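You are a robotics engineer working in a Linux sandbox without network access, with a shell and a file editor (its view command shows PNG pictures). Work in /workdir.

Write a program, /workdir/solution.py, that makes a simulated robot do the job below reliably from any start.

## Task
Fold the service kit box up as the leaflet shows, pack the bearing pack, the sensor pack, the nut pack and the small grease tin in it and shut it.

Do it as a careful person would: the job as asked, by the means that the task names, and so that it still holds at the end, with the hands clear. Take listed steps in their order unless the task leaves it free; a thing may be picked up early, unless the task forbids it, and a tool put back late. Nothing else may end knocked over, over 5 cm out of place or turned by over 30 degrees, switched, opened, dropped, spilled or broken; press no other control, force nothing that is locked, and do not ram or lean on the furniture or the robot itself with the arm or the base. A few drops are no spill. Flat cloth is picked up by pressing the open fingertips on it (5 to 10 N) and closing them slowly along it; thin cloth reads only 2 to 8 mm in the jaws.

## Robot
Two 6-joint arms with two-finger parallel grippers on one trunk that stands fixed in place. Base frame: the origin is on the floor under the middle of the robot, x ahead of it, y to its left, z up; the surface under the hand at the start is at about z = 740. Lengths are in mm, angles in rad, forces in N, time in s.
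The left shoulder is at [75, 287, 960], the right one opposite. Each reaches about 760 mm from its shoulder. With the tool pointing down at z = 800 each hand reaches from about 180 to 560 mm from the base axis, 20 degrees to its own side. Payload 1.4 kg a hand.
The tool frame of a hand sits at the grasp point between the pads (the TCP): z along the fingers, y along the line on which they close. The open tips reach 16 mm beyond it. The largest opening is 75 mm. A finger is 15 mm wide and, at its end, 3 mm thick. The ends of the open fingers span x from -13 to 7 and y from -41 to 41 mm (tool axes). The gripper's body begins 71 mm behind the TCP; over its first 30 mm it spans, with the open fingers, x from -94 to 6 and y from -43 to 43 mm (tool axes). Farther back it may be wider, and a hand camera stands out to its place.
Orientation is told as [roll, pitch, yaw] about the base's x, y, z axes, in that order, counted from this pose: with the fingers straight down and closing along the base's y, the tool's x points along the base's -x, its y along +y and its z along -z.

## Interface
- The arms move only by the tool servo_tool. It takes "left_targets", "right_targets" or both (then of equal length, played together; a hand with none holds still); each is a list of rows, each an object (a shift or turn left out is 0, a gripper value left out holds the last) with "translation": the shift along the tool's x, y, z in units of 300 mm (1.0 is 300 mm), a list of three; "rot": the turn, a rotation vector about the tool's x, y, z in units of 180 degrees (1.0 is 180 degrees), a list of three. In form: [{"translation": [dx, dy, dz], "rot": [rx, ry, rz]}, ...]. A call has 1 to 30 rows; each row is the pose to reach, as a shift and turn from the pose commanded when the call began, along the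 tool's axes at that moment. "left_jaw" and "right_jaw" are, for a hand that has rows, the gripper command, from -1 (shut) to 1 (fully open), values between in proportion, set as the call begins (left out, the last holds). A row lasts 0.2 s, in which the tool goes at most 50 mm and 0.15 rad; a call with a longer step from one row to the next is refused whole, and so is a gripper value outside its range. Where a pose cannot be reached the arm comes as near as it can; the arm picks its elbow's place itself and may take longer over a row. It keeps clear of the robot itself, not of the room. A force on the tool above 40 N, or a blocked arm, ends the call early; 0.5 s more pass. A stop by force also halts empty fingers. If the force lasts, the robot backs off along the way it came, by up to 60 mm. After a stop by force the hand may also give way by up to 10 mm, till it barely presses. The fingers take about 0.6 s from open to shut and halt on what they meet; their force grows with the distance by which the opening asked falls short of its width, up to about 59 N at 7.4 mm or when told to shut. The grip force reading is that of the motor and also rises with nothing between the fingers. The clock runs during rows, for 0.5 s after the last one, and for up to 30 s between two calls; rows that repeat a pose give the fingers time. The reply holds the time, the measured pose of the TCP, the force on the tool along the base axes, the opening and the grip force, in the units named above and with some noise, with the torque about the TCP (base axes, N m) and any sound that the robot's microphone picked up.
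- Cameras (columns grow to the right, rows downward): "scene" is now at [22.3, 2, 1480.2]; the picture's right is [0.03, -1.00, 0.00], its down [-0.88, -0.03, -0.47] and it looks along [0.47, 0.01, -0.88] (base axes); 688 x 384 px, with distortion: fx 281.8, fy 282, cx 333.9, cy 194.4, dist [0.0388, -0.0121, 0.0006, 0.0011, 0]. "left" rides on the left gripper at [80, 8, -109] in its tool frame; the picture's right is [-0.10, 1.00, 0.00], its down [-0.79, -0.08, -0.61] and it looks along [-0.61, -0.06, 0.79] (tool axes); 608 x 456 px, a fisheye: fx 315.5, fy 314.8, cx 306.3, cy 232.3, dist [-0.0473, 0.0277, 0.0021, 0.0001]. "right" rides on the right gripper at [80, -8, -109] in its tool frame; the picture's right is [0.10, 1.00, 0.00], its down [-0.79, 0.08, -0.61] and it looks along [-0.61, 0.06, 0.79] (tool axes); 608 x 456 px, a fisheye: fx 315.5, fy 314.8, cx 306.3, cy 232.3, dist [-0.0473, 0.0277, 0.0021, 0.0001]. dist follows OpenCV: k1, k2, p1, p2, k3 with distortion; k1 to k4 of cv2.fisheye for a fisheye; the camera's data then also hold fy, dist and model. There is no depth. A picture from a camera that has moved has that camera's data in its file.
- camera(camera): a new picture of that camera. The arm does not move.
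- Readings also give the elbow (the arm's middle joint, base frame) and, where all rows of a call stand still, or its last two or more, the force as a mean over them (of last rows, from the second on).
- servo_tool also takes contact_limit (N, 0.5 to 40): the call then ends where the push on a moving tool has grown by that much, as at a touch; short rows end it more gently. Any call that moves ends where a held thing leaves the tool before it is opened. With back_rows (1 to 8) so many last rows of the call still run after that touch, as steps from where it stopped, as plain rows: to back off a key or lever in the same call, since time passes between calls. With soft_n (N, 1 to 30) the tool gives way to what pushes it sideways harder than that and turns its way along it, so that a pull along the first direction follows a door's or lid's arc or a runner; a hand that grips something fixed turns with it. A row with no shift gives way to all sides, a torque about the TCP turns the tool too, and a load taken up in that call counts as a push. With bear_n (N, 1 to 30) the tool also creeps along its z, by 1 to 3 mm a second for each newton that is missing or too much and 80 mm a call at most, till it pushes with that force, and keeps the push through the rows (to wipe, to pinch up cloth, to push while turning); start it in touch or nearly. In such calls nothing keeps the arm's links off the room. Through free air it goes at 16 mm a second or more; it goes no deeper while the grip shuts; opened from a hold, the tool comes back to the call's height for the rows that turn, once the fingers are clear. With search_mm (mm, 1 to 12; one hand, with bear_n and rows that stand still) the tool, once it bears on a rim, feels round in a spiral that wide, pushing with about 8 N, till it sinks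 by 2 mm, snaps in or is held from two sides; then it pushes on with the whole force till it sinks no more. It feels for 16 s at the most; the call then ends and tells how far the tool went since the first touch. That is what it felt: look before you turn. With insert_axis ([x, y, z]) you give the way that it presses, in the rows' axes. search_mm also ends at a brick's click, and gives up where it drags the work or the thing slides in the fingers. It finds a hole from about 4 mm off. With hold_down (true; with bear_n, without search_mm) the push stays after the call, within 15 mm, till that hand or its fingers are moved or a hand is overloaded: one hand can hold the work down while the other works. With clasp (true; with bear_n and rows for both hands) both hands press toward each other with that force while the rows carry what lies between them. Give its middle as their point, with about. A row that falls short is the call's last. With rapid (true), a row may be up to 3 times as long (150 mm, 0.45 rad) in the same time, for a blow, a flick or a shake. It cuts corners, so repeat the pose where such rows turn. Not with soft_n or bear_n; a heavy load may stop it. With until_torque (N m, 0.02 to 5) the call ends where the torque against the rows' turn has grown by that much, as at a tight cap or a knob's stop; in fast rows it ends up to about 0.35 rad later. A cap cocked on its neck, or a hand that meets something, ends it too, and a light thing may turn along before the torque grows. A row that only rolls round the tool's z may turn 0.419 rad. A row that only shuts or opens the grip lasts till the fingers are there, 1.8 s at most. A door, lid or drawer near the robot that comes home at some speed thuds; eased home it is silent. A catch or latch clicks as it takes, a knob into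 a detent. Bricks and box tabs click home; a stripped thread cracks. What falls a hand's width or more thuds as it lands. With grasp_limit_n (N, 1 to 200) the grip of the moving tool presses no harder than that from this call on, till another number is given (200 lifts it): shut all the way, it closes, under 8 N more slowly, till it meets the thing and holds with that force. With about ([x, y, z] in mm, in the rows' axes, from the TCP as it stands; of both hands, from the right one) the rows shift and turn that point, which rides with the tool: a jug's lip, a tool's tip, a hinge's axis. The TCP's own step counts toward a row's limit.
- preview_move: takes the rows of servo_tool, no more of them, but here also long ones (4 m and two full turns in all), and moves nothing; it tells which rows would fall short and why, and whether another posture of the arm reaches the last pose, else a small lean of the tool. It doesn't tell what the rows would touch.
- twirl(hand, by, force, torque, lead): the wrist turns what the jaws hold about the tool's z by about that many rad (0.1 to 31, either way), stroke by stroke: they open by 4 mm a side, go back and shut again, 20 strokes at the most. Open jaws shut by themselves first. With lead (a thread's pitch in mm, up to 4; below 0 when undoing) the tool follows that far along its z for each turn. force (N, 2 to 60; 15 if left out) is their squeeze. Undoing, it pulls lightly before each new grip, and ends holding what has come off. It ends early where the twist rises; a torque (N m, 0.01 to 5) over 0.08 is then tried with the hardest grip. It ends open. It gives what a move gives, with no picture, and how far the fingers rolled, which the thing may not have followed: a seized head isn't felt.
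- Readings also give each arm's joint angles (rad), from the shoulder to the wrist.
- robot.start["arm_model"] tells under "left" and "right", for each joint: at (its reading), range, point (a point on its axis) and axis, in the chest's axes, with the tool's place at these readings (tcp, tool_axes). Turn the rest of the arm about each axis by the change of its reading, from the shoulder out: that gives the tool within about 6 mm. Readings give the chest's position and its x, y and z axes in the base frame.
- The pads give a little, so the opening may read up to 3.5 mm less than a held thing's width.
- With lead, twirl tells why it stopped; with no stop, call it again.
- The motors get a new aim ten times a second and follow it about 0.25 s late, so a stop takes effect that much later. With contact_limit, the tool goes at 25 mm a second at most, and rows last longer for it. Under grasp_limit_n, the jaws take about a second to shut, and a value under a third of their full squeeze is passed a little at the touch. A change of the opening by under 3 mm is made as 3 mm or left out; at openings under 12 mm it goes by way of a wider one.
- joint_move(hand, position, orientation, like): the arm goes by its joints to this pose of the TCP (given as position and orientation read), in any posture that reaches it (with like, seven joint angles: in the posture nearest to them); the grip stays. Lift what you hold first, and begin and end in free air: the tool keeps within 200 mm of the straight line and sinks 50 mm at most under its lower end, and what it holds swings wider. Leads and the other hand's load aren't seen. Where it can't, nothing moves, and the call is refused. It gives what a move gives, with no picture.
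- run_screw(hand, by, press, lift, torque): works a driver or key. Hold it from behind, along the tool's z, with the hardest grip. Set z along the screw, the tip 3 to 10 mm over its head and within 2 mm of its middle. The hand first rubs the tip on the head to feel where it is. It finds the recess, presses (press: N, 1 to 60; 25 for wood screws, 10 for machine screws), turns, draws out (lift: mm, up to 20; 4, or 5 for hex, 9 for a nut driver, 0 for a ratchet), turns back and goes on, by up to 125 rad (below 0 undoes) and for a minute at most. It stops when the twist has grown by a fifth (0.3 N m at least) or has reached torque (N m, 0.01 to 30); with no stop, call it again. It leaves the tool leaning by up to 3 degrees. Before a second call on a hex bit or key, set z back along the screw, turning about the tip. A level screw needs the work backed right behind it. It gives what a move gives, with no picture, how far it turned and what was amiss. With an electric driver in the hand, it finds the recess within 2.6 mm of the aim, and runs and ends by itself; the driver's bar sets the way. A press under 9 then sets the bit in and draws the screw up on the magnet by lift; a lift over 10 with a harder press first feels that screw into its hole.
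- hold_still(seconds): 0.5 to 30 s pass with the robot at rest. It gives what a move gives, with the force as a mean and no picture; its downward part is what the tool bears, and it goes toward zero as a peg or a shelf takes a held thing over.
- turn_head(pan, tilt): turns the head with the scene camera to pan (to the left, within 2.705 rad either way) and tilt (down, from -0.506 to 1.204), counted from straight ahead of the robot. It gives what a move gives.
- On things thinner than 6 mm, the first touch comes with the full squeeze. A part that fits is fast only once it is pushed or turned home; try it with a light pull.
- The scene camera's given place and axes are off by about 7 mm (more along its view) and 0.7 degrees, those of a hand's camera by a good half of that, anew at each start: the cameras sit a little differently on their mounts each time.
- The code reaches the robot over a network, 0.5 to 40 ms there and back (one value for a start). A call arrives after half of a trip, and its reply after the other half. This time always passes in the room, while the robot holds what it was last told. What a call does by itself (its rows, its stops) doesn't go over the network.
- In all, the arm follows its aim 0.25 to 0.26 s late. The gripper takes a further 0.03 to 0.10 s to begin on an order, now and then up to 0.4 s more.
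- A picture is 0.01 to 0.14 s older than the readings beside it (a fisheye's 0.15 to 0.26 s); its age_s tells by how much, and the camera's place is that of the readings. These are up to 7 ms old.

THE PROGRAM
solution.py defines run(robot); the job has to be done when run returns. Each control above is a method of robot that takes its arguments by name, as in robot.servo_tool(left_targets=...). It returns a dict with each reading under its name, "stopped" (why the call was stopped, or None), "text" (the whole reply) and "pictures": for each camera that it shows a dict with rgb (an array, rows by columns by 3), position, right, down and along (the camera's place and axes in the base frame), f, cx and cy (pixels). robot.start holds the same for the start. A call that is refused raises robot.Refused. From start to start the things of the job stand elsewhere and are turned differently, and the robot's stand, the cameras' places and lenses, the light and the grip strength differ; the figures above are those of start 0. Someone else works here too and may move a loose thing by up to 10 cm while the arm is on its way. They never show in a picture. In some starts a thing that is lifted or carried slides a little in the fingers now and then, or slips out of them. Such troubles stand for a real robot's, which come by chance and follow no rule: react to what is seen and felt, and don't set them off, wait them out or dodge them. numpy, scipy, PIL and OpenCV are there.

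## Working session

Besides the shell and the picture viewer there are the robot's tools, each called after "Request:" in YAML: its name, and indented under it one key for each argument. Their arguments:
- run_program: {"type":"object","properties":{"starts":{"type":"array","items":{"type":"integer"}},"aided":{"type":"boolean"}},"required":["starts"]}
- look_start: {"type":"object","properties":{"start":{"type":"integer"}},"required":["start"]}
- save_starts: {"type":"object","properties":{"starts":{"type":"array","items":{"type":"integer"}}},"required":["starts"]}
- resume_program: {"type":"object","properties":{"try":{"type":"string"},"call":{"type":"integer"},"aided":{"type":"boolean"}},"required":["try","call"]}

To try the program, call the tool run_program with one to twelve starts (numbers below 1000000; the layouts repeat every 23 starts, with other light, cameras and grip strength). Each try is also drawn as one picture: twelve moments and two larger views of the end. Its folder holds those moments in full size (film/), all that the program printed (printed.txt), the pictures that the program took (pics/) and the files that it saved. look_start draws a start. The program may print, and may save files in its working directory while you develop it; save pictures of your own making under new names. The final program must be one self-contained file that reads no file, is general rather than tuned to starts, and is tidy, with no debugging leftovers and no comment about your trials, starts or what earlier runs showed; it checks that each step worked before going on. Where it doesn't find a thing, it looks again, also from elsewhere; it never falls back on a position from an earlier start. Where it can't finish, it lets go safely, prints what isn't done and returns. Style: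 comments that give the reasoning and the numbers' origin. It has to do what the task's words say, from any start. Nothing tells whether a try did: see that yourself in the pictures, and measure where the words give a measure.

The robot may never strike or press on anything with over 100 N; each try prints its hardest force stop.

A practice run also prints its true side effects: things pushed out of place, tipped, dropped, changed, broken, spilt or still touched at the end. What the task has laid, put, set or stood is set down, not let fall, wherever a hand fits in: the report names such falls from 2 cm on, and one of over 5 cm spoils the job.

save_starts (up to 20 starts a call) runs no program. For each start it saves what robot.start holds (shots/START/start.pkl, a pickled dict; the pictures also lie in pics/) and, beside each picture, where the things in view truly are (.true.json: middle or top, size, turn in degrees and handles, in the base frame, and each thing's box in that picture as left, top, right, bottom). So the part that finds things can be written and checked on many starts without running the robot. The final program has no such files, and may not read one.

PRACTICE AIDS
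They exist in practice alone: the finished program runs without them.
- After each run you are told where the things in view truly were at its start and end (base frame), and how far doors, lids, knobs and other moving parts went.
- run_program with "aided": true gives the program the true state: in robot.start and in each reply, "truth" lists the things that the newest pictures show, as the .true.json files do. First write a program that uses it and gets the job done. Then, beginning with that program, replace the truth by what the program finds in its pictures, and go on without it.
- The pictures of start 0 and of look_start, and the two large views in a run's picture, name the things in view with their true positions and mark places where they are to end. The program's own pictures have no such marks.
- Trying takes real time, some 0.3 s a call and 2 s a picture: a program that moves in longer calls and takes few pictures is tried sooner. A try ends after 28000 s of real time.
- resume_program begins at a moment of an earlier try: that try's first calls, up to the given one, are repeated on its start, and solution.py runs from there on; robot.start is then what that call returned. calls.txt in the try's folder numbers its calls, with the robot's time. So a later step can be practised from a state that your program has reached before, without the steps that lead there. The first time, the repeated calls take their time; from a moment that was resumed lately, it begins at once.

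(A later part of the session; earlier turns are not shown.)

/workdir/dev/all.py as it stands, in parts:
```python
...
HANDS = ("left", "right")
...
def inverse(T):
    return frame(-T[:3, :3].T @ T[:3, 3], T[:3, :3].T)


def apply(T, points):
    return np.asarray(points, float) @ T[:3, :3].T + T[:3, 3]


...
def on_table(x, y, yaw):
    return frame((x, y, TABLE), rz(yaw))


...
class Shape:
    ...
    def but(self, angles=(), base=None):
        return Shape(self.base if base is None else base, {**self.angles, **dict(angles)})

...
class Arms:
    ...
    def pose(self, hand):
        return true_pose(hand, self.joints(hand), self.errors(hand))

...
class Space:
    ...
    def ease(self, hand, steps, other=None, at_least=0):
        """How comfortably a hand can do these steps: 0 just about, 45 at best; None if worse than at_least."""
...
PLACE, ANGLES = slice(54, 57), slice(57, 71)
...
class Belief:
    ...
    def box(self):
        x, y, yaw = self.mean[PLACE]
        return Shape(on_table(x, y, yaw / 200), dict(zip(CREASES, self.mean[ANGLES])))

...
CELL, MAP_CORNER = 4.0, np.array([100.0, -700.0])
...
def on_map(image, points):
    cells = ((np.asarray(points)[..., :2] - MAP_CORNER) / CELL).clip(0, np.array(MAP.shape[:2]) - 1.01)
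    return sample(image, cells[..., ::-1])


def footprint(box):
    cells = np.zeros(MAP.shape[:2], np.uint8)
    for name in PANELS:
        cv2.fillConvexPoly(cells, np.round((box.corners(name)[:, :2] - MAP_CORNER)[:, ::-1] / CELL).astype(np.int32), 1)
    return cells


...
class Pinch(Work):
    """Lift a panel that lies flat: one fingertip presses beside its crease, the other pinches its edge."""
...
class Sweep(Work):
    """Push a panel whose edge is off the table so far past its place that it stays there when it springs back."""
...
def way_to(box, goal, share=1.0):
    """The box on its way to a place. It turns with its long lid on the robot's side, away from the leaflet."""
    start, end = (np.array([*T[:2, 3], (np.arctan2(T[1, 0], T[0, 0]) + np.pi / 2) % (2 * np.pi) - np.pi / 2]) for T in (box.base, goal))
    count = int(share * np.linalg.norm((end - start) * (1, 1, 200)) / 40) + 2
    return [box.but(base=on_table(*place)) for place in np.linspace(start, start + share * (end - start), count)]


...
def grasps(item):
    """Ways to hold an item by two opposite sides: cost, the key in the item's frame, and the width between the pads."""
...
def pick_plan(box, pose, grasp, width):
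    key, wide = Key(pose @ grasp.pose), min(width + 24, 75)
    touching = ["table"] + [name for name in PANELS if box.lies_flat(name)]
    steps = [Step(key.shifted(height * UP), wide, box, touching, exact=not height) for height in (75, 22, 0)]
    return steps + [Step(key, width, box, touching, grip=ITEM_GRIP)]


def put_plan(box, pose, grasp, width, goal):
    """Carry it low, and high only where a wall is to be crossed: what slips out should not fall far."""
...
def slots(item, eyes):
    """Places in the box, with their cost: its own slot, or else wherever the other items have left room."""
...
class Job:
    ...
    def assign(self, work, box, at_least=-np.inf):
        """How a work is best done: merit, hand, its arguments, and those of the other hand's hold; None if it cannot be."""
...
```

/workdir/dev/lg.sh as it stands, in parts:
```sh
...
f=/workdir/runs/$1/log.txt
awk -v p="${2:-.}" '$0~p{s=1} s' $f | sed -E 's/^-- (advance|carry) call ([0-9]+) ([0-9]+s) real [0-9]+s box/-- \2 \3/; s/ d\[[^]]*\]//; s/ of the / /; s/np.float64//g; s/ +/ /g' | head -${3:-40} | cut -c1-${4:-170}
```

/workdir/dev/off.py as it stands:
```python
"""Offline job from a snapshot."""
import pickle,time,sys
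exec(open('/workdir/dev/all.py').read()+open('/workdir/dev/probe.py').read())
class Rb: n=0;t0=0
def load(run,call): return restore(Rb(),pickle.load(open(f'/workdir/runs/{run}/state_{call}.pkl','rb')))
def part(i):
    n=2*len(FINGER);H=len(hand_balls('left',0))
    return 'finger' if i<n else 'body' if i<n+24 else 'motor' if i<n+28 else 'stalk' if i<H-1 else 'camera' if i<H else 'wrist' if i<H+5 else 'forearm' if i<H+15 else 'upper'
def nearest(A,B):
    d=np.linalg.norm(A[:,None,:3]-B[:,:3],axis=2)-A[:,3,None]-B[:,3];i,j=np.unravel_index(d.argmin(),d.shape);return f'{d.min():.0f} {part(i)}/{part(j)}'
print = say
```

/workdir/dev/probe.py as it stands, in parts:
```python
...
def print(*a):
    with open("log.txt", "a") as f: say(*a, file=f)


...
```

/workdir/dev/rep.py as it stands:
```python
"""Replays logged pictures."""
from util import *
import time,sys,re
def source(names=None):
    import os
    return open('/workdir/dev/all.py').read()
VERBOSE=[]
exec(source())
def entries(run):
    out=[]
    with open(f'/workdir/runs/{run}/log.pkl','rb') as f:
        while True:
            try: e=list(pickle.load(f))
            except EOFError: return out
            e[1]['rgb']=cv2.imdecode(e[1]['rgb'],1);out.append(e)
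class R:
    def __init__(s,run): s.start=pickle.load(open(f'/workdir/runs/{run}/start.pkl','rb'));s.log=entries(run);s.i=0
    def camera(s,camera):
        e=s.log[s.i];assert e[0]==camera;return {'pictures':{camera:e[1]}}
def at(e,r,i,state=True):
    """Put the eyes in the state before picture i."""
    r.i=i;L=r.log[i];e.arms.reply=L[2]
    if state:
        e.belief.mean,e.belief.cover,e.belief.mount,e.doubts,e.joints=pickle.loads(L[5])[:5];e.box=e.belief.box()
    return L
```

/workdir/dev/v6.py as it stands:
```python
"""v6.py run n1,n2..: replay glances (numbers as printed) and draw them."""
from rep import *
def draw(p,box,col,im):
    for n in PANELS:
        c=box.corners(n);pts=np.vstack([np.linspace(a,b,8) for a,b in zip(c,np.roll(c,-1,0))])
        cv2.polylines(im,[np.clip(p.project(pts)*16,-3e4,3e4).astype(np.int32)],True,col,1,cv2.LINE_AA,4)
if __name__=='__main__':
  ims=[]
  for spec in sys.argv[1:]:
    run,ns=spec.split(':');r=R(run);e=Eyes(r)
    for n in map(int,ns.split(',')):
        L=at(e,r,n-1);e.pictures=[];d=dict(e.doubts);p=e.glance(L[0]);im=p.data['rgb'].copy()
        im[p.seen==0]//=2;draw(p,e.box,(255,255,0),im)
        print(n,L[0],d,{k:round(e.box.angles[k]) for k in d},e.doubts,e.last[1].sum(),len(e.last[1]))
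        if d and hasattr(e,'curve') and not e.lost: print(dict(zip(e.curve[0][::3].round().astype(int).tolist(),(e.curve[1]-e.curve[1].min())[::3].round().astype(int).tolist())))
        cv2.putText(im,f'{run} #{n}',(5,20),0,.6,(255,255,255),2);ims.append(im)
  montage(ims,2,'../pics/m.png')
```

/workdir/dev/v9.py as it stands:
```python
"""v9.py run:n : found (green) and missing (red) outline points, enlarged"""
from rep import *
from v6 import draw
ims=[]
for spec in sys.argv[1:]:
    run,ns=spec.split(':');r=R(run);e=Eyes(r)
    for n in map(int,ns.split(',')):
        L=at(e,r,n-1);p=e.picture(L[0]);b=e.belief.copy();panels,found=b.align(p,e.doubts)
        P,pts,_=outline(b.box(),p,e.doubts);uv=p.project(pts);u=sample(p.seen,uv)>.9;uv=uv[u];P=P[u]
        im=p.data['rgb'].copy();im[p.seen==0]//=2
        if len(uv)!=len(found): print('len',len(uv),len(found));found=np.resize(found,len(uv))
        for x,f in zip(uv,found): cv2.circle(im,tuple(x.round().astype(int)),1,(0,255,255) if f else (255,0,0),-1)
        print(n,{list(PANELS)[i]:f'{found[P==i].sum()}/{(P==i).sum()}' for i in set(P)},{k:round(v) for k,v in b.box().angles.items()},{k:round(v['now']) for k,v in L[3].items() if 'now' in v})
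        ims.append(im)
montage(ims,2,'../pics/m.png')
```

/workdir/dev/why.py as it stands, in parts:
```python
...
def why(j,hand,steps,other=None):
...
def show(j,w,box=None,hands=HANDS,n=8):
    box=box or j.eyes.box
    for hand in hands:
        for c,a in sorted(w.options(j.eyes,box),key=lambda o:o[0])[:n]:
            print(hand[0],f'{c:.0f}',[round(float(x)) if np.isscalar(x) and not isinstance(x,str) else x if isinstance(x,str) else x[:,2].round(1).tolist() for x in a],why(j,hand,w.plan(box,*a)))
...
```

View /workdir/runs/076_start8/film.png

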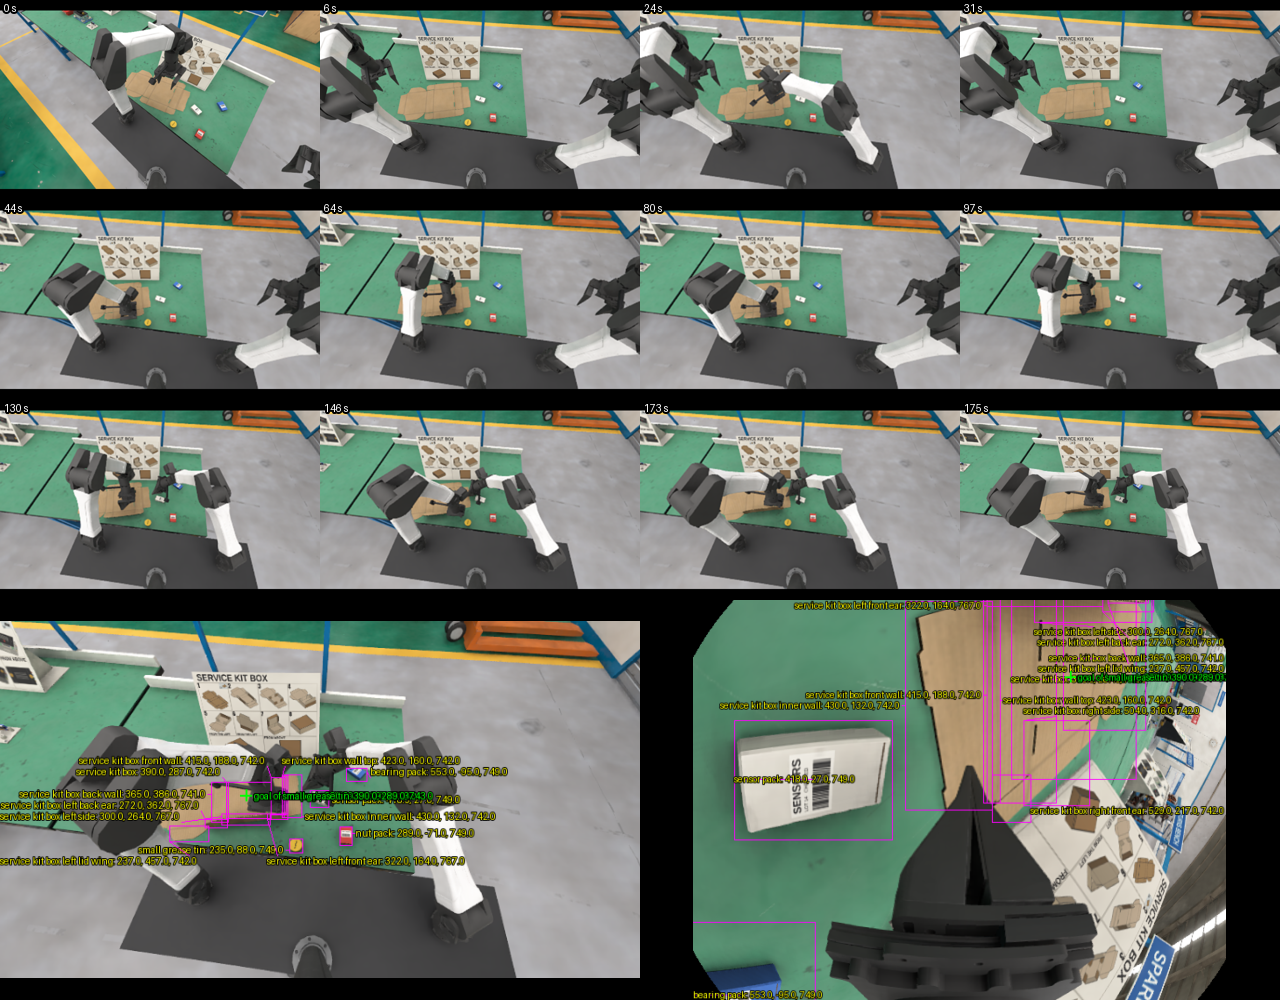

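```bash
cd /workdir/dev && export OMP_NUM_THREADS=1 OPENBLAS_NUM_THREADS=1; cat > t.py <<'E'
from why import *
j=load('076_start8',70);eyes=j.eyes;box=eyes.box
L=np.argwhere(eyes.to_leaflet<-9)*CELL+MAP_CORNER
for y in range(0,560,40):
    m=abs(L[:,1]-y)<3
    if m.any(): print(y,L[m,0].min(),end=' | ')
print()
eyes.items={}
w=Pinch('side+')
show(j,w,box.but(base=on_table(405,120,np.radians(25))),['left'],4)
for x in (405,365,335):
  for y,yaw in [(120,25),(120,0),(60,35),(60,20),(60,0),(0,20),(0,35),(0,-35),(160,20)]:
    goal = on_table(x, y, np.radians(yaw))
    gaps = [on_map(eyes.to_leaflet, np.argwhere(footprint(b)) * CELL + MAP_CORNER).min() for b in way_to(eyes.box, goal)]
    c=j.assign(w,box.but(base=goal),-10);c2=j.assign(Sweep('side+',0),box.but({'side+':20},base=goal),-10)
    print(x,y,yaw,round(min(gaps)),c and (c[1],round(c[0])),c2 and (c2[1],round(c2[0])),flush=True)
E
python3 t.py; grep -n "def other_gaps" -A14 ../src/e4_eyes.py
```

```text
80 600.0 | 120 592.0 | 160 588.0 | 200 584.0 | 240 580.0 | 280 572.0 | 320 568.0 | 360 564.0 | 400 560.0 | 440 552.0 | 480 572.0 | 520 644.0 | 
l 0 [0, 1, 0, 38] reach -11@(0, 'q3') clear -47@(6, 'other wrist')
l 0 [0, -1, 0, 38] reach -34@(12, 'q6') clear 99@()
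l 1 [-43, 1, 0, 38] reach -58@(0, 'q3') clear -21@(7, 'other wrist')
l 1 [-43, -1, 0, 38] reach -41@(12, 'q6') clear 99@()
405 120 25 7 None None
405 120 0 10 None None
405 60 35 6 None ('left', -1)
405 60 20 10 None None
405 60 0 10 None ('right', -1)
405 0 20 10 None None
405 0 35 8 ('left', -3) ('left', -4)
405 0 -35 -10 ('right', 38) ('right', 32)
405 160 20 7 None None
365 120 25 10 None ('left', -2)
365 120 0 10 None ('left', 4)
365 60 35 10 ('left', 23) ('left', 20)
365 60 20 10 None ('left', -5)
365 60 0 10 ('left', 14) ('right', 8)
365 0 20 10 ('left', 32) ('left', 2)
365 0 35 10 ('left', 33) ('left', 19)
365 0 -35 -10 ('right', 39) ('right', 35)
365 160 20 10 None ('left', -9)
335 120 25 10 ('left', 29) ('left', 15)
335 120 0 10 ('left', 43) ('left', 13)
335 60 35 10 ('left', 37) ('left', 28)
335 60 20 10 ('left', 39) ('left', 12)
335 60 0 10 ('left', 41) ('right', 20)
335 0 20 10 ('left', 37) ('right', 11)
335 0 35 10 ('left', 39) ('left', 28)
335 0 -35 -2 ('right', 40) ('right', 37)
335 160 20 10 ('left', 22) ('left', 6)
30:    def other_gaps(self, balls):
31-        gaps = np.hypot(on_map(self.to_leaflet, balls), np.maximum(balls[:, 2] - TABLE - LEAFLET_HEIGHT, 0)) - balls[:, 3] - 8
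32-        low = balls[:, 2] - balls[:, 3] < TABLE + ITEM_HEIGHT + 25
33-        for item in self.items.values() if low.any() else ():
34-            if item.pose is not None:
35-                gaps[low] = np.minimum(gaps[low], item.gaps(balls[low]))
36-        return gaps
37-
38-    def picture(self, camera):
39-        picture = Picture(camera, self.robot.camera(camera=camera)["pictures"][camera], self.table_colours[camera])
40-        self.table_colours[camera] = picture.table
41-        slots = ERRORS[camera]
42-        if camera in HANDS:
43-            # What the arm's model misses changes with the posture: the tool's nudge may wander as the arm moves.
44-            picture.joints = self.arms.joints(camera)
```

```bash
cd /workdir && for s in 2 3 16; do echo "#### $s"; sed -n '/bend of the flap/,$p' runs/076_start$s/log.txt | grep -v "^--"| sed -E 's/ d\[[^]]*\]//; s/ of the / /; s/np.float64//g; s/ +/ /g' | head -26 | cut -c1-150; done
```

```text
#### 2
== bend flap: left 35 [118, 45, 0, 1, -15] (50, -35) call 476
held 1256s call 486 fl=116 | l [ -0.7 212.2 132.8] want [ 0. 210.7 132.3] F [-0.7 1.4 2.3] w 2.0 59.3
 #92 r 1265s 68/69 e[5 -3 -0] b=35? fl=109?(68)
 #93 l 1265s 114/116 e[5 -3 -0] b=36 fl=70(68)
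== carry nut pack: right z [ 0. 0.5 -0.9] [ 381.6 -218.9] -> [437. 79.2 743. ] call 493
 #94 r 1273s 2/94 LOST e[9 8 -0]
grasp 1283s call 502 | r [ 25. -262.9 5.9] want [ 22.5 -263.9 5. ] F [ 0.6 -0.1 0.9] w 39.2 11.8
== carry bearing pack: right z [ 0.5 -0. -0.9] [ 638.4 -168. ] -> [379.3 29.9 743. ] call 511
grasp 1310s call 518 | r [ 269.8 -162.2 3. ] want [ 270.7 -162.3 5. ] F [2.7 1. 1.4] w 65.8 16.0
== carry small grease tin: right z [-0.2 0.1 -1. ] [ 498.4 -200.4] -> [442.2 15.5 743. ] call 528
 #98 r 1330s 35/81 LOST e[6 3 -0]
grasp 1340s call 536 | r [ 138.7 -218.8 2.3] want [ 138.6 -219.3 3.6] F [-0.2 0.1 1.1] w 42.0 12.9
== carry sensor pack: right z [ 0. 0. -1.] [ 466. -262.9] -> [ 500. -240. 740.] call 546
grasp 1368s call 554 | r [ 115. -286. 0.1] want [ 115.5 -285.9 2. ] F [ 0.3 -0.7 0.5] w 35.0 11.9
== carry sensor pack: right z [ 0. 0. -1.] [ 498.9 -240.9] -> [ 500. -200. 740.] call 564
grasp 1390s call 569 | r [ 145.4 -263.7 0.1] want [ 146. -263.5 2. ] F [-0.7 -0.2 1.3] w 35.0 13.7
== carry sensor pack: right z [ 0. 0. -1.] [ 500.2 -200.7] -> [ 460. -200. 740.] call 579
grasp 1412s call 586 | r [ 140.2 -223.2 0. ] want [ 139.7 -223.4 2. ] F [-0.3 1. 1. ] w 35.0 12.0
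== carry sensor pack: right z [ 0. 0. -1.] [ 459.6 -202.2] -> [ 500. -200. 740.] call 596
grasp 1435s call 604 | r [ 100.4 -232.7 0.2] want [ 100.4 -232.4 2. ] F [-0. -0.3 -0.9] w 35.3 11.4
== carry sensor pack: right z [ 0. 0. -1.] [ 497.3 -199.8] -> [ 500. -240. 740.] call 613
grasp 1456s call 621 | r [ 136.6 -221.8 0.7] want [ 136.4 -221.5 2. ] F [-1. -0.3 -0.2] w 35.0 11.7
== carry sensor pack: right z [ 0. 0. -1.] [ 499.6 -242.2] -> [ 500. -200. 740.] call 631
grasp 1480s call 639 | r [ 146.9 -266.2 0.4] want [ 147.1 -265.8 2. ] F [-0.3 0.4 1.1] w 35.0 12.1
== carry sensor pack: right z [ 0. 0. -1.] [ 498.4 -201.6] -> [ 500. -160. 740.] call 649
grasp 1502s call 657 | r [ 135.5 -225.1 0.5] want [ 138.3 -224.5 2. ] F [-0.6 -0.4 0.2] w 35.3 11.0
#### 3
== bend flap: left 31 [118, 15, 30, 1, -15] (0, 35) call 675
held 1694s call 685 b=17 fl=118 | l [-35.2 250.2 74.9] want [-30. 248.7 74.8] F [-2.4 1.2 1.2] w 2.0 57.1
 #128 r 1703s 56/59 e[-8 0 0] b=26?(25) fl=91?(69)
 #129 l 1703s 123/126 e[-8 0 0] b=25(25) fl=65(69)
== carry nut pack: right z [ 0. -0.3 -1. ] [ 456.2 -220.9] -> [470.2 23.1 743. ] call 692
grasp 1718s call 700 | r [ 48.2 -208.1 2.7] want [ 47. -209.5 3.6] F [0.8 0.3 0. ] w 39.4 14.8
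== carry bearing pack: right z [ 0. 0.7 -0.7] [ 640.4 -111.1] -> [395.7 28.8 743. ] call 710
grasp 1748s call 718 | r [227.1 -81.9 4.5] want [226.8 -81.8 6.2] F [-0.8 -0.4 0.2] w 0.0 20.3
bearing pack: it is not held
== rake bearing pack: right 26 [[0.42, -0.91, 0.0], [0.45, 0.21, -0.87]] [625.8 -37.3] by [-0.9 -0.4 0. ] call 721
== rake bearing pack: right 26 [[0.42, -0.91, 0.0], [0.45, 0.21, -0.87]] [627.3 -40.7] by [-0.9 -0.4 0. ] call 731
== rake bearing pack: right 25 [[-0.42, 0.91, -0.0], [0.45, 0.21, -0.87]] [621.8 -42.7] by [-0.9 -0.4 0. ] call 741
== rake bearing pack: right 25 [[-0.42, 0.91, -0.0], [0.45, 0.21, -0.87]] [618.7 -42.7] by [-0.9 -0.4 0. ] call 751
== rake bearing pack: right 26 [[-0.42, 0.91, -0.0], [0.45, 0.21, -0.87]] [616.9 -43.3] by [-0.9 -0.4 0. ] call 760
== rake bearing pack: right 26 [[-0.42, 0.91, -0.0], [0.45, 0.21, -0.87]] [614.4 -44.7] by [-0.9 -0.4 0. ] call 770
== rake bearing pack: right 26 [[-0.42, 0.91, -0.0], [0.45, 0.21, -0.87]] [613.3 -44.7] by [-0.9 -0.4 0. ] call 780
== rake bearing pack: right 27 [[-0.26, -0.9, -0.35], [0.45, 0.21, -0.87]] [609.3 -47.1] by [-0.9 -0.4 0. ] call 790
== rake bearing pack: right 32 [[-0.26, -0.9, -0.35], [0.45, 0.21, -0.87]] [606. -47.1] by [-0.9 -0.4 0. ] call 795
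== rake bearing pack: right 31 [[-0.26, -0.9, -0.35], [0.45, 0.21, -0.87]] [606.2 -47.1] by [-0.9 -0.4 0. ] call 800
== rake bearing pack: right 30 [[-0.85, 0.38, -0.35], [0.45, 0.21, -0.87]] [606.4 -47.1] by [-0.9 -0.4 0. ] call 805
== rake bearing pack: right 29 [[-0.85, 0.39, -0.35], [0.45, 0.21, -0.87]] [606.7 -48.4] by [-0.9 -0.4 0. ] call 815
== rake bearing pack: right 33 [[-0.85, 0.39, -0.35], [0.45, 0.21, -0.87]] [604.2 -49.1] by [-0.9 -0.4 0. ] call 825
== rake bearing pack: right 36 [[-0.85, 0.39, -0.35], [0.45, 0.21, -0.87]] [601.3 -51.1] by [-0.9 -0.4 0. ] call 835
#### 16
== bend flap: left 25 [118, 15, 30, 1, 0] (0, 35) call 513
held 1385s call 523 b=17 fl=117 | l [-29.4 251. 75.1] want [-30. 249.5 73.3] F [-0.4 1.4 1.5] w 2.2 54.7
 #99 r 1393s 84/85 e[-1 -1 0] b=24?(26) fl=67?(68)
 #100 l 1393s 97/99 e[-2 -0 0] b=25(26) fl=68(68)
== carry nut pack: right z [ 0. 0.3 -1. ] [ 402.2 -218. ] -> [430.2 73. 743. ] call 530
grasp 1413s call 539 | r [ -88.3 -226.5 3.3] want [ -87.4 -226.9 3.6] F [-0.1 -0.4 3. ] w 39.4 11.9
== carry bearing pack: right z [ 0. 0.5 -0.9] [ 591.3 -162.7] -> [359.9 47. 743. ] call 549
grasp 1442s call 557 | r [ 110.3 -242.1 4.2] want [ 111.3 -243.5 5. ] F [-0.8 0.5 0.7] w 39.8 15.1
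 #104 r 1457s 151/152 e[-1 -0 0] be-=88(82)
== rake small grease tin: right 34 [[-0.33, 0.94, -0.0], [0.67, 0.24, -0.71]] [704.2 -71.3] by [-0.9 -0.3 0. ] call 567
== rake small grease tin: right 34 [[-0.38, 0.93, -0.0], [0.65, 0.27, -0.71]] [700.2 -38.9] by [-0.9 -0.4 0. ] call 577
== rake small grease tin: right 34 [[0.37, -0.93, 0.0], [0.66, 0.26, -0.71]] [703.6 -40.7] by [-0.9 -0.4 0. ] call 587
== carry small grease tin: right z [-0.3 0.6 -0.7] [677.8 -54.2] -> [411.8 8.2 743. ] call 601
== rake small grease tin: right 28 [[0.39, -0.92, 0.0], [0.65, 0.28, -0.71]] [700.4 -24.9] by [-0.9 -0.4 0. ] call 603
== carry small grease tin: right z [-0.3 0.6 -0.7] [677.6 -54.2] -> [411.8 8.3 743. ] call 608
== rake small grease tin: right 27 [[0.39, -0.92, 0.0], [0.75, 0.32, -0.57]] [702. -26.4] by [-0.9 -0.4 0. ] call 610
== carry small grease tin: right z [-0.3 0.6 -0.7] [676.7 -53.8] -> [411.8 8.2 743. ] call 615
== rake small grease tin: right 31 [[0.39, -0.92, 0.0], [0.65, 0.28, -0.71]] [698.2 -25.8] by [-0.9 -0.4 0. ] call 617
== carry small grease tin: right z [-0.3 0.6 -0.7] [677.1 -53.3] -> [411.7 8.3 743. ] call 622
== rake small grease tin: left 26 [[0.45, 0.89, -0.0], [0.73, -0.37, -0.57]] [701.8 -23.3] by [-0.9 0.4 0. ] call 624
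== carry small grease tin: right z [-0.3 0.6 -0.7] [676.7 -53.3] -> [411.7 8.3 743. ] call 631
== rake small grease tin: right 34 [[-0.39, 0.92, -0.0], [0.65, 0.28, -0.71]] [694.2 -29.8] by [-0.9 -0.4 0. ] call 633
== carry small grease tin: right z [-0.3 0.6 -0.7] [676.9 -53.6] -> [411.7 8.2 743. ] call 638
== rake small grease tin: right 29 [[0.39, -0.92, 0.0], [0.75, 0.32, -0.57]] [700. -27.8] by [-0.9 -0.4 0. ] call 640
== carry small grease tin: right z [-0.3 0.6 -0.7] [677.1 -54.2] -> [411.6 8.2 743. ] call 645
== rake small grease tin: right 28 [[0.39, -0.92, 0.0], [0.75, 0.32, -0.57]] [700.7 -26.9] by [-0.9 -0.4 0. ] call 647
```

```bash
cd /workdir/dev && export OMP_NUM_THREADS=1 OPENBLAS_NUM_THREADS=1; cat ../src/e3_things.py | sed -n 40,97p; cat > t.py <<'E'
from why import *
j=load('076_start2',564);eyes=j.eyes;box=eyes.box
print({k:round(v) for k,v in box.angles.items()},eyes.belief.mean[PLACE]*(1,1,.2865))
B=inverse(box.base)
for n,i in eyes.items.items():
    T=B@i.pose;t=TRUTH[n];print(n,i.packed,T[:3,3].round(),round(np.degrees(np.arctan2(T[1,0],T[0,0]))),apply(B,np.array(t['centre'])).round(),t['yaw'])
it=eyes.items['sensor pack'];g=slots(it,eyes);print([(round(c),(B@p)[:2,3].round().tolist()) for c,p in g][::2])
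pose,it.pose=it.pose,None
for hand in HANDS:
  for cost,gr in grasps(it):
    e=j.space.ease(hand,pick_plan(box,pose,*gr))
    if e is not None:
        print(hand,round(cost),round(e),gr[0].pose[:3,2].round(1),[why(j,hand,put_plan(box,pose,*gr,p)) for c,p in g[:2]])
E
python3 t.py
```

```text
class Item:
    def __init__(self, name):
        self.name, self.pose, self.packed = name, None, False
        self.width, self.length, self.channel, self.tolerance = ITEMS[name]
        self.round = self.width == self.length

    def rim(self, grown):
        """Points round the top's outline, grown by so many mm."""
        half = np.array([self.width, self.length]) / 2
        if self.round:
            xy = np.array([(cos(a), sin(a)) for a in range(0, 360, 15)]) * (half + grown)
        else:
            xy = np.array([p for s in (1, -1) for t in np.linspace(-0.8, 0.8, 6)
                           for p in ((s * (half[0] + grown), t * half[1]), (t * half[0], s * (half[1] + grown)))])
        return np.column_stack([xy, np.full(len(xy), ITEM_HEIGHT)])

    def turned_like(self, other):
        """Its pose, of all that look alike the one that is turned most like another."""
        turns = range(0, 360, 2 if self.round else 180)
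        return min((self.pose @ frame(R=rz(np.radians(angle))) for angle in turns), key=lambda pose: separation(pose, other)[1])

    def gaps(self, balls):
        p = apply(inverse(self.pose), balls[:, :3])
        beside = (np.linalg.norm(p[:, :2], axis=1) - self.width / 2 if self.round else
                  np.linalg.norm(np.maximum(abs(p[:, :2]) - (self.width / 2, self.length / 2), 0), axis=1))
        return np.hypot(np.maximum(beside, 0), np.maximum(p[:, 2] - ITEM_HEIGHT, 0)) - balls[:, 3]

    def find(self, picture, allowed, height=0.0):
        """Where this item lies in a picture, in the allowed cells of the map and at this height; None if it is not seen well."""
        own = (picture.has_hue(self.name, self.tolerance) & (picture.light > (170 if "sensor" in self.name else 110) - 10 * height)).astype(np.float32)
        above = from_above(picture, own, height + ITEM_HEIGHT)
        blobs = (cv2.GaussianBlur(above, (0, 0), 3) - cv2.GaussianBlur(above, (0, 0), 9)) * allowed
        inside = self.rim(-6)
        # The label covers the middle of a pack.
        inside = inside if self.round else inside[abs(inside[:, 1]) > 16]
        channel = picture.rgb[..., self.channel].copy()

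        def mean_at(image, points, rows):
            placed = np.einsum("rij,nj->rni", [rz(yaw) for yaw in rows[:, 2]], points) + (rows * (1, 1, 0) + (0, 0, TABLE + height))[:, None]
            return sample(image, picture.project(placed)).mean(1)

        def cover(rows):
            return mean_at(own, inside, rows) - mean_at(own, self.rim(6), rows) / 2 - mean_at(own, self.rim(20), rows)

        def contrast(rows):
            return cover(rows) + (mean_at(channel, self.rim(-2), rows) - mean_at(channel, self.rim(2), rows)) / 50

        found = []
        for _ in range(4):
            peak = MAP[np.unravel_index(blobs.argmax(), blobs.shape)]
            if blobs.max() > 0.1:
                found.append(best_of(cover, (*peak, 0), (24, 24, 1.44), (9, 9, 12), 2))
            blobs[np.linalg.norm(MAP - peak, axis=2) < 40] = 0
        found = [entry for entry in found if mean_at(picture.seen, self.rim(0), entry[0][None])[0] > 0.7]
        place, score = max(found, key=lambda entry: entry[1], default=(None, 0))
        return raised(on_table(*best_of(contrast, place, (8, 8, 0.3), (9, 9, 9))[0]), height) if score > 0.55 else None
{'front': 90, 'top': 79, 'inner': 101, 'back': 36, 'lid': 4, 'flap': 69, 'side+': 90, 'front ear+': 90, 'back ear+': 89, 'wing+': 87, 'side-': 90, 'front ear-': 90, 'back ear-': 89, 'wing-': 90} [403.6  43.7 -10.5]
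bearing pack True [-17. -14.   3.] 89 [-23. -16.  12.] 79.0
sensor pack False [ 146. -262.    0.] 10 [ 140. -264.    9.] 0.0
nut pack True [27. 44.  3.] 90 [22. 40. 12.] 79.0
small grease tin True [ 41. -23.   3.] -77 [ 36. -25.  12.] 152.0
[(88, [-42.0, 34.0])]
right 0 45 [ 0.  0. -1.] ["reach -30@(16, 'q3') clear -2@(15, 'other finger')", "reach -108@(6, 'q6') clear -2@(15, 'other finger')"]
right 5 45 [ 0.  -0.3 -1. ] ["reach 31@(16, 'q4') clear -2@(15, 'other finger')", "reach -108@(6, 'q6') clear 54@(0, 'box')"]
right 5 45 [ 0.   0.3 -1. ] ["reach -62@(16, 'q3') clear 14@(8, 'box')", "reach -107@(6, 'q6') clear -13@(14, 'box')"]
right 10 40 [ 0.  -0.5 -0.9] ["reach 20@(0, 'q6') clear -2@(15, 'other finger')", "reach -108@(6, 'q6') clear 24@(0, 'box')"]
right 17 35 [ 0.  -0.5 -0.9] ["reach 18@(0, 'q6') clear -4@(12, 'self')", "reach -112@(6, 'q6') clear 21@(0, 'box')"]
right 26 24 [ 0.  -0.5 -0.9] ["reach 16@(0, 'q6') clear -13@(12, 'self')", "reach -121@(6, 'q6') clear 21@(0, 'box')"]
right 15 11 [ 0.  -0.7 -0.7] ["reach 4@(0, 'q6') clear -18@(2, 'box')", "reach -155@(6, 'q6') clear 9@(0, 'box')"]
right 22 2 [ 0.  -0.7 -0.7] ["reach 2@(0, 'q6') clear -19@(2, 'box')", "reach -161@(6, 'q6') clear 3@(0, 'box')"]
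right 0 45 [ 0.  0. -1.] ["reach -0@(16, 'q6') clear -2@(15, 'other finger')", "reach -30@(16, 'q3') clear -2@(15, 'other finger')"]
right 5 45 [ 0.   0.3 -1. ] ["reach -10@(16, 'q6') clear 14@(8, 'box')", "reach 31@(16, 'q4') clear -2@(15, 'other finger')"]
right 5 45 [-0.  -0.3 -1. ] ["reach 8@(16, 'q6') clear -13@(14, 'box')", "reach -62@(16, 'q3') clear 19@(3, 'box')"]
right 10 45 [ 0.   0.5 -0.9] ["reach -59@(16, 'q4') clear 14@(8, 'box')", "reach 44@(14, 'g2') clear -2@(15, 'other finger')"]
right 17 45 [ 0.   0.5 -0.9] ["reach -63@(16, 'q4') clear 16@(7, 'box')", "reach 43@(0, 'q6') clear -4@(12, 'self')"]
right 26 45 [ 0.   0.5 -0.9] ["reach -69@(16, 'q4') clear 14@(7, 'box')", "reach 41@(0, 'q6') clear -13@(12, 'self')"]
right 15 35 [ 0.   0.7 -0.7] ["reach -106@(16, 'q4') clear 35@(5, 'box')", "reach 34@(0, 'q6') clear -8@(16, 'self')"]
right 22 35 [ 0.   0.7 -0.7] ["reach -111@(16, 'q4') clear 36@(0, 'box')", "reach 31@(0, 'q6') clear -15@(16, 'self')"]
right 31 35 [ 0.   0.7 -0.7] ["reach -117@(16, 'q4') clear 36@(0, 'box')", "reach 29@(0, 'q6') clear -24@(16, 'self')"]
```

```bash
cd /workdir/dev && export OMP_NUM_THREADS=1 OPENBLAS_NUM_THREADS=1; sed -n '/def agrees/,$p' ../src/e4_eyes.py; sed -n 92,101p ../runs/076_start2/glances.txt | cut -c1-120; grep -c LOST ../runs/076_start*/glances.txt; python3 v9.py 076_start2:94,98 076_start7:36 2>&1 | cut -c1-400
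```

```text
    def agrees(self, picture, belief):
        """Adopt the belief, fitted to the picture, if the outline is mostly there; None if too little of it is in view.

        A panel whose outline is missing while the rest fits has its crease put in doubt.
        """
        doubts = dict(self.doubts)
        for _ in range(2):
            fitted = belief.copy()
            panels, found = fitted.align(picture, doubts)
            self.last = panels, found  # DEV
            missing = [name for i, name in enumerate(CREASES, 1)
                       if name not in self.fixed and np.sum(panels == i) >= 8 and found[panels == i].mean() < 0.3]
            if not missing or found.mean() < 0.45:
                break
            doubts.update({name: (self.box.angles[name], 15) for name in missing})
        if len(found) >= 15 and found.mean() > 0.7:
            self.belief, self.box, self.doubts = fitted, fitted.box(), doubts
            return True
        picture.pose = self.belief.camera(picture, self.belief.mean)
        return None if len(found) < 15 else False

    def glance(self, camera):
        """Take a picture as the camera stands, and learn from it."""
        picture = self.picture(camera)
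        self.belief.loosen(PLACE, 0.5)
        before = self.belief.copy()
        verdict = self.agrees(picture, before)
        if verdict is False:
            moved = before.copy()
            moved.assume(PLACE, moved.mean[PLACE] + locate(self.box, [picture], (112, 112, 120), (17, 17, 9))[0], (5, 5, 8))
            if self.agrees(picture, moved):
                verdict, before, self.pictures = True, moved, []
        self.lost = self.lost if verdict is None else not verdict
        if verdict is not False:
            self.pictures = self.pictures[-6:] + [picture]
        if verdict is not False and self.doubts:
            for name in [name for name in CREASES if name in self.doubts]:
                self.read_angle(name, before)
            if verdict:
                self.agrees(picture, before)
        return picture

    def read_angle(self, name, also):
        """Try all angles of a crease on the last pictures; the doubt ends when two or more leave only one."""
        guess, spread = self.doubts[name]
        angles = np.arange(max(guess - 4 * spread, -40 if "ear" in name else -4), min(guess + 4 * spread, 115), 3.0)          # no crease keeps more
        first, lack = CHAINS.get(name, (name, 0))
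        tries = np.array([(angle, share * (self.box.angles[name] - angle)) for share in {0, lack} for angle in angles])
        tries = tries[self.box.angles[first] + tries[:, 1] > -4 - 40 * (first == name)]

        def folds(angle, change):
            return {first: self.box.angles[first] + change, name: angle}

        shapes = [self.box.but(folds(*row)) for row in tries]
        cost = np.log1p((((tries - (guess, 0)) / (spread, 10)) ** 2).sum(1))
        for picture in self.pictures:
            picture.pose = self.belief.camera(picture, self.belief.mean)
            cost += misfit(self.box, first, shapes, picture) / 0.4
        odds = np.exp(cost.min() - cost)
        near = abs(tries - tries[cost.argmin()]).max(1) < 7
        for crease, angle in folds(*odds[near] @ tries[near] / odds[near].sum()).items():
            for belief in (self.belief, also):
                belief.assume([ANGLES.start + CREASES.index(crease)], angle, 3)
        self.box = self.belief.box()
        if odds[near].sum() > 0.97 * odds.sum() and len(self.pictures) > 1:
            del self.doubts[name]
  #93 l 1265s 114/116 d[-0.1 -0.4  0.7] e[5 -3 -0] b=36 fl=70(68)
  #94 r 1273s 2/94 LOST d[0. 0. 0.] e[9 8 -0]
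  #95 r 1298s 94/106 d[-0.2  8.2  0.8] e[7 5 -1]
  #96 r 1302s 0/0 d[0. 0. 0.] e[7 5 -1]
  #97 r 1325s 99/102 d[5.1 6.7 0.2] e[6 3 -0]
  #98 r 1330s 35/81 LOST d[0. 0. 0.] e[6 3 -0]
  #99 r 1355s 73/74 d[-2.3  1.4  0.7] e[6 2 -0]
  #100 r 1358s 44/46 d[0.8 0.9 0.5] e[6 2 -0]
  #101 r 1381s 0/0 d[0. 0. 0.] e[6 2 -0]
  #102 r 1382s 0/0 d[0. 0. 0.] e[6 2 -0]
../runs/076_start1/glances.txt:0
../runs/076_start11/glances.txt:0
../runs/076_start12/glances.txt:1
../runs/076_start15/glances.txt:3
../runs/076_start16/glances.txt:3
../runs/076_start2/glances.txt:2
../runs/076_start3/glances.txt:2
../runs/076_start5/glances.txt:1
../runs/076_start6/glances.txt:0
../runs/076_start7/glances.txt:2
../runs/076_start8/glances.txt:0
../runs/076_start9/glances.txt:5
94 {'floor': '16/23', 'front': '0/7', 'lid': '2/2', 'flap': '4/7', 'side-': '6/20', 'back ear-': '2/2', 'wing-': '16/20'} {'front': 89, 'top': 79, 'inner': 101, 'back': 36, 'lid': 4, 'flap': 69, 'side+': 89, 'front ear+': 90, 'back ear+': 88, 'wing+': 88, 'side-': 90, 'front ear-': 90, 'back ear-': 89, 'wing-': 90} {'front ear-': 90, 'inner': 99, 'top': 80, 'front': 90, 'side-': 89, 'front ear+': 
98 {'floor': '13/26', 'front': '9/27', 'lid': '2/2', 'flap': '25/28', 'side+': '16/16', 'wing+': '6/11', 'back ear-': '3/3', 'wing-': '19/22'} {'front': 89, 'top': 79, 'inner': 101, 'back': 36, 'lid': 4, 'flap': 69, 'side+': 89, 'front ear+': 90, 'back ear+': 88, 'wing+': 88, 'side-': 89, 'front ear-': 90, 'back ear-': 89, 'wing-': 91} {'front ear-': 90, 'inner': 99, 'top': 80, 'front': 90, 'side-
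36 {'inner': '0/22', 'back': '0/7', 'lid': '0/1', 'flap': '0/12', 'side+': '0/27', 'front ear+': '0/9', 'wing+': '0/23', 'side-': '0/20', 'front ear-': '0/10', 'back ear-': '0/13', 'wing-': '0/5'} {'front': 0, 'top': 0, 'inner': 21, 'back': 0, 'lid': 0, 'flap': 0, 'side+': 88, 'front ear+': 89, 'back ear+': 87, 'wing+': 0, 'side-': 80, 'front ear-': 0, 'back ear-': 0, 'wing-': 0} {'wing+': 0, 'fla
```

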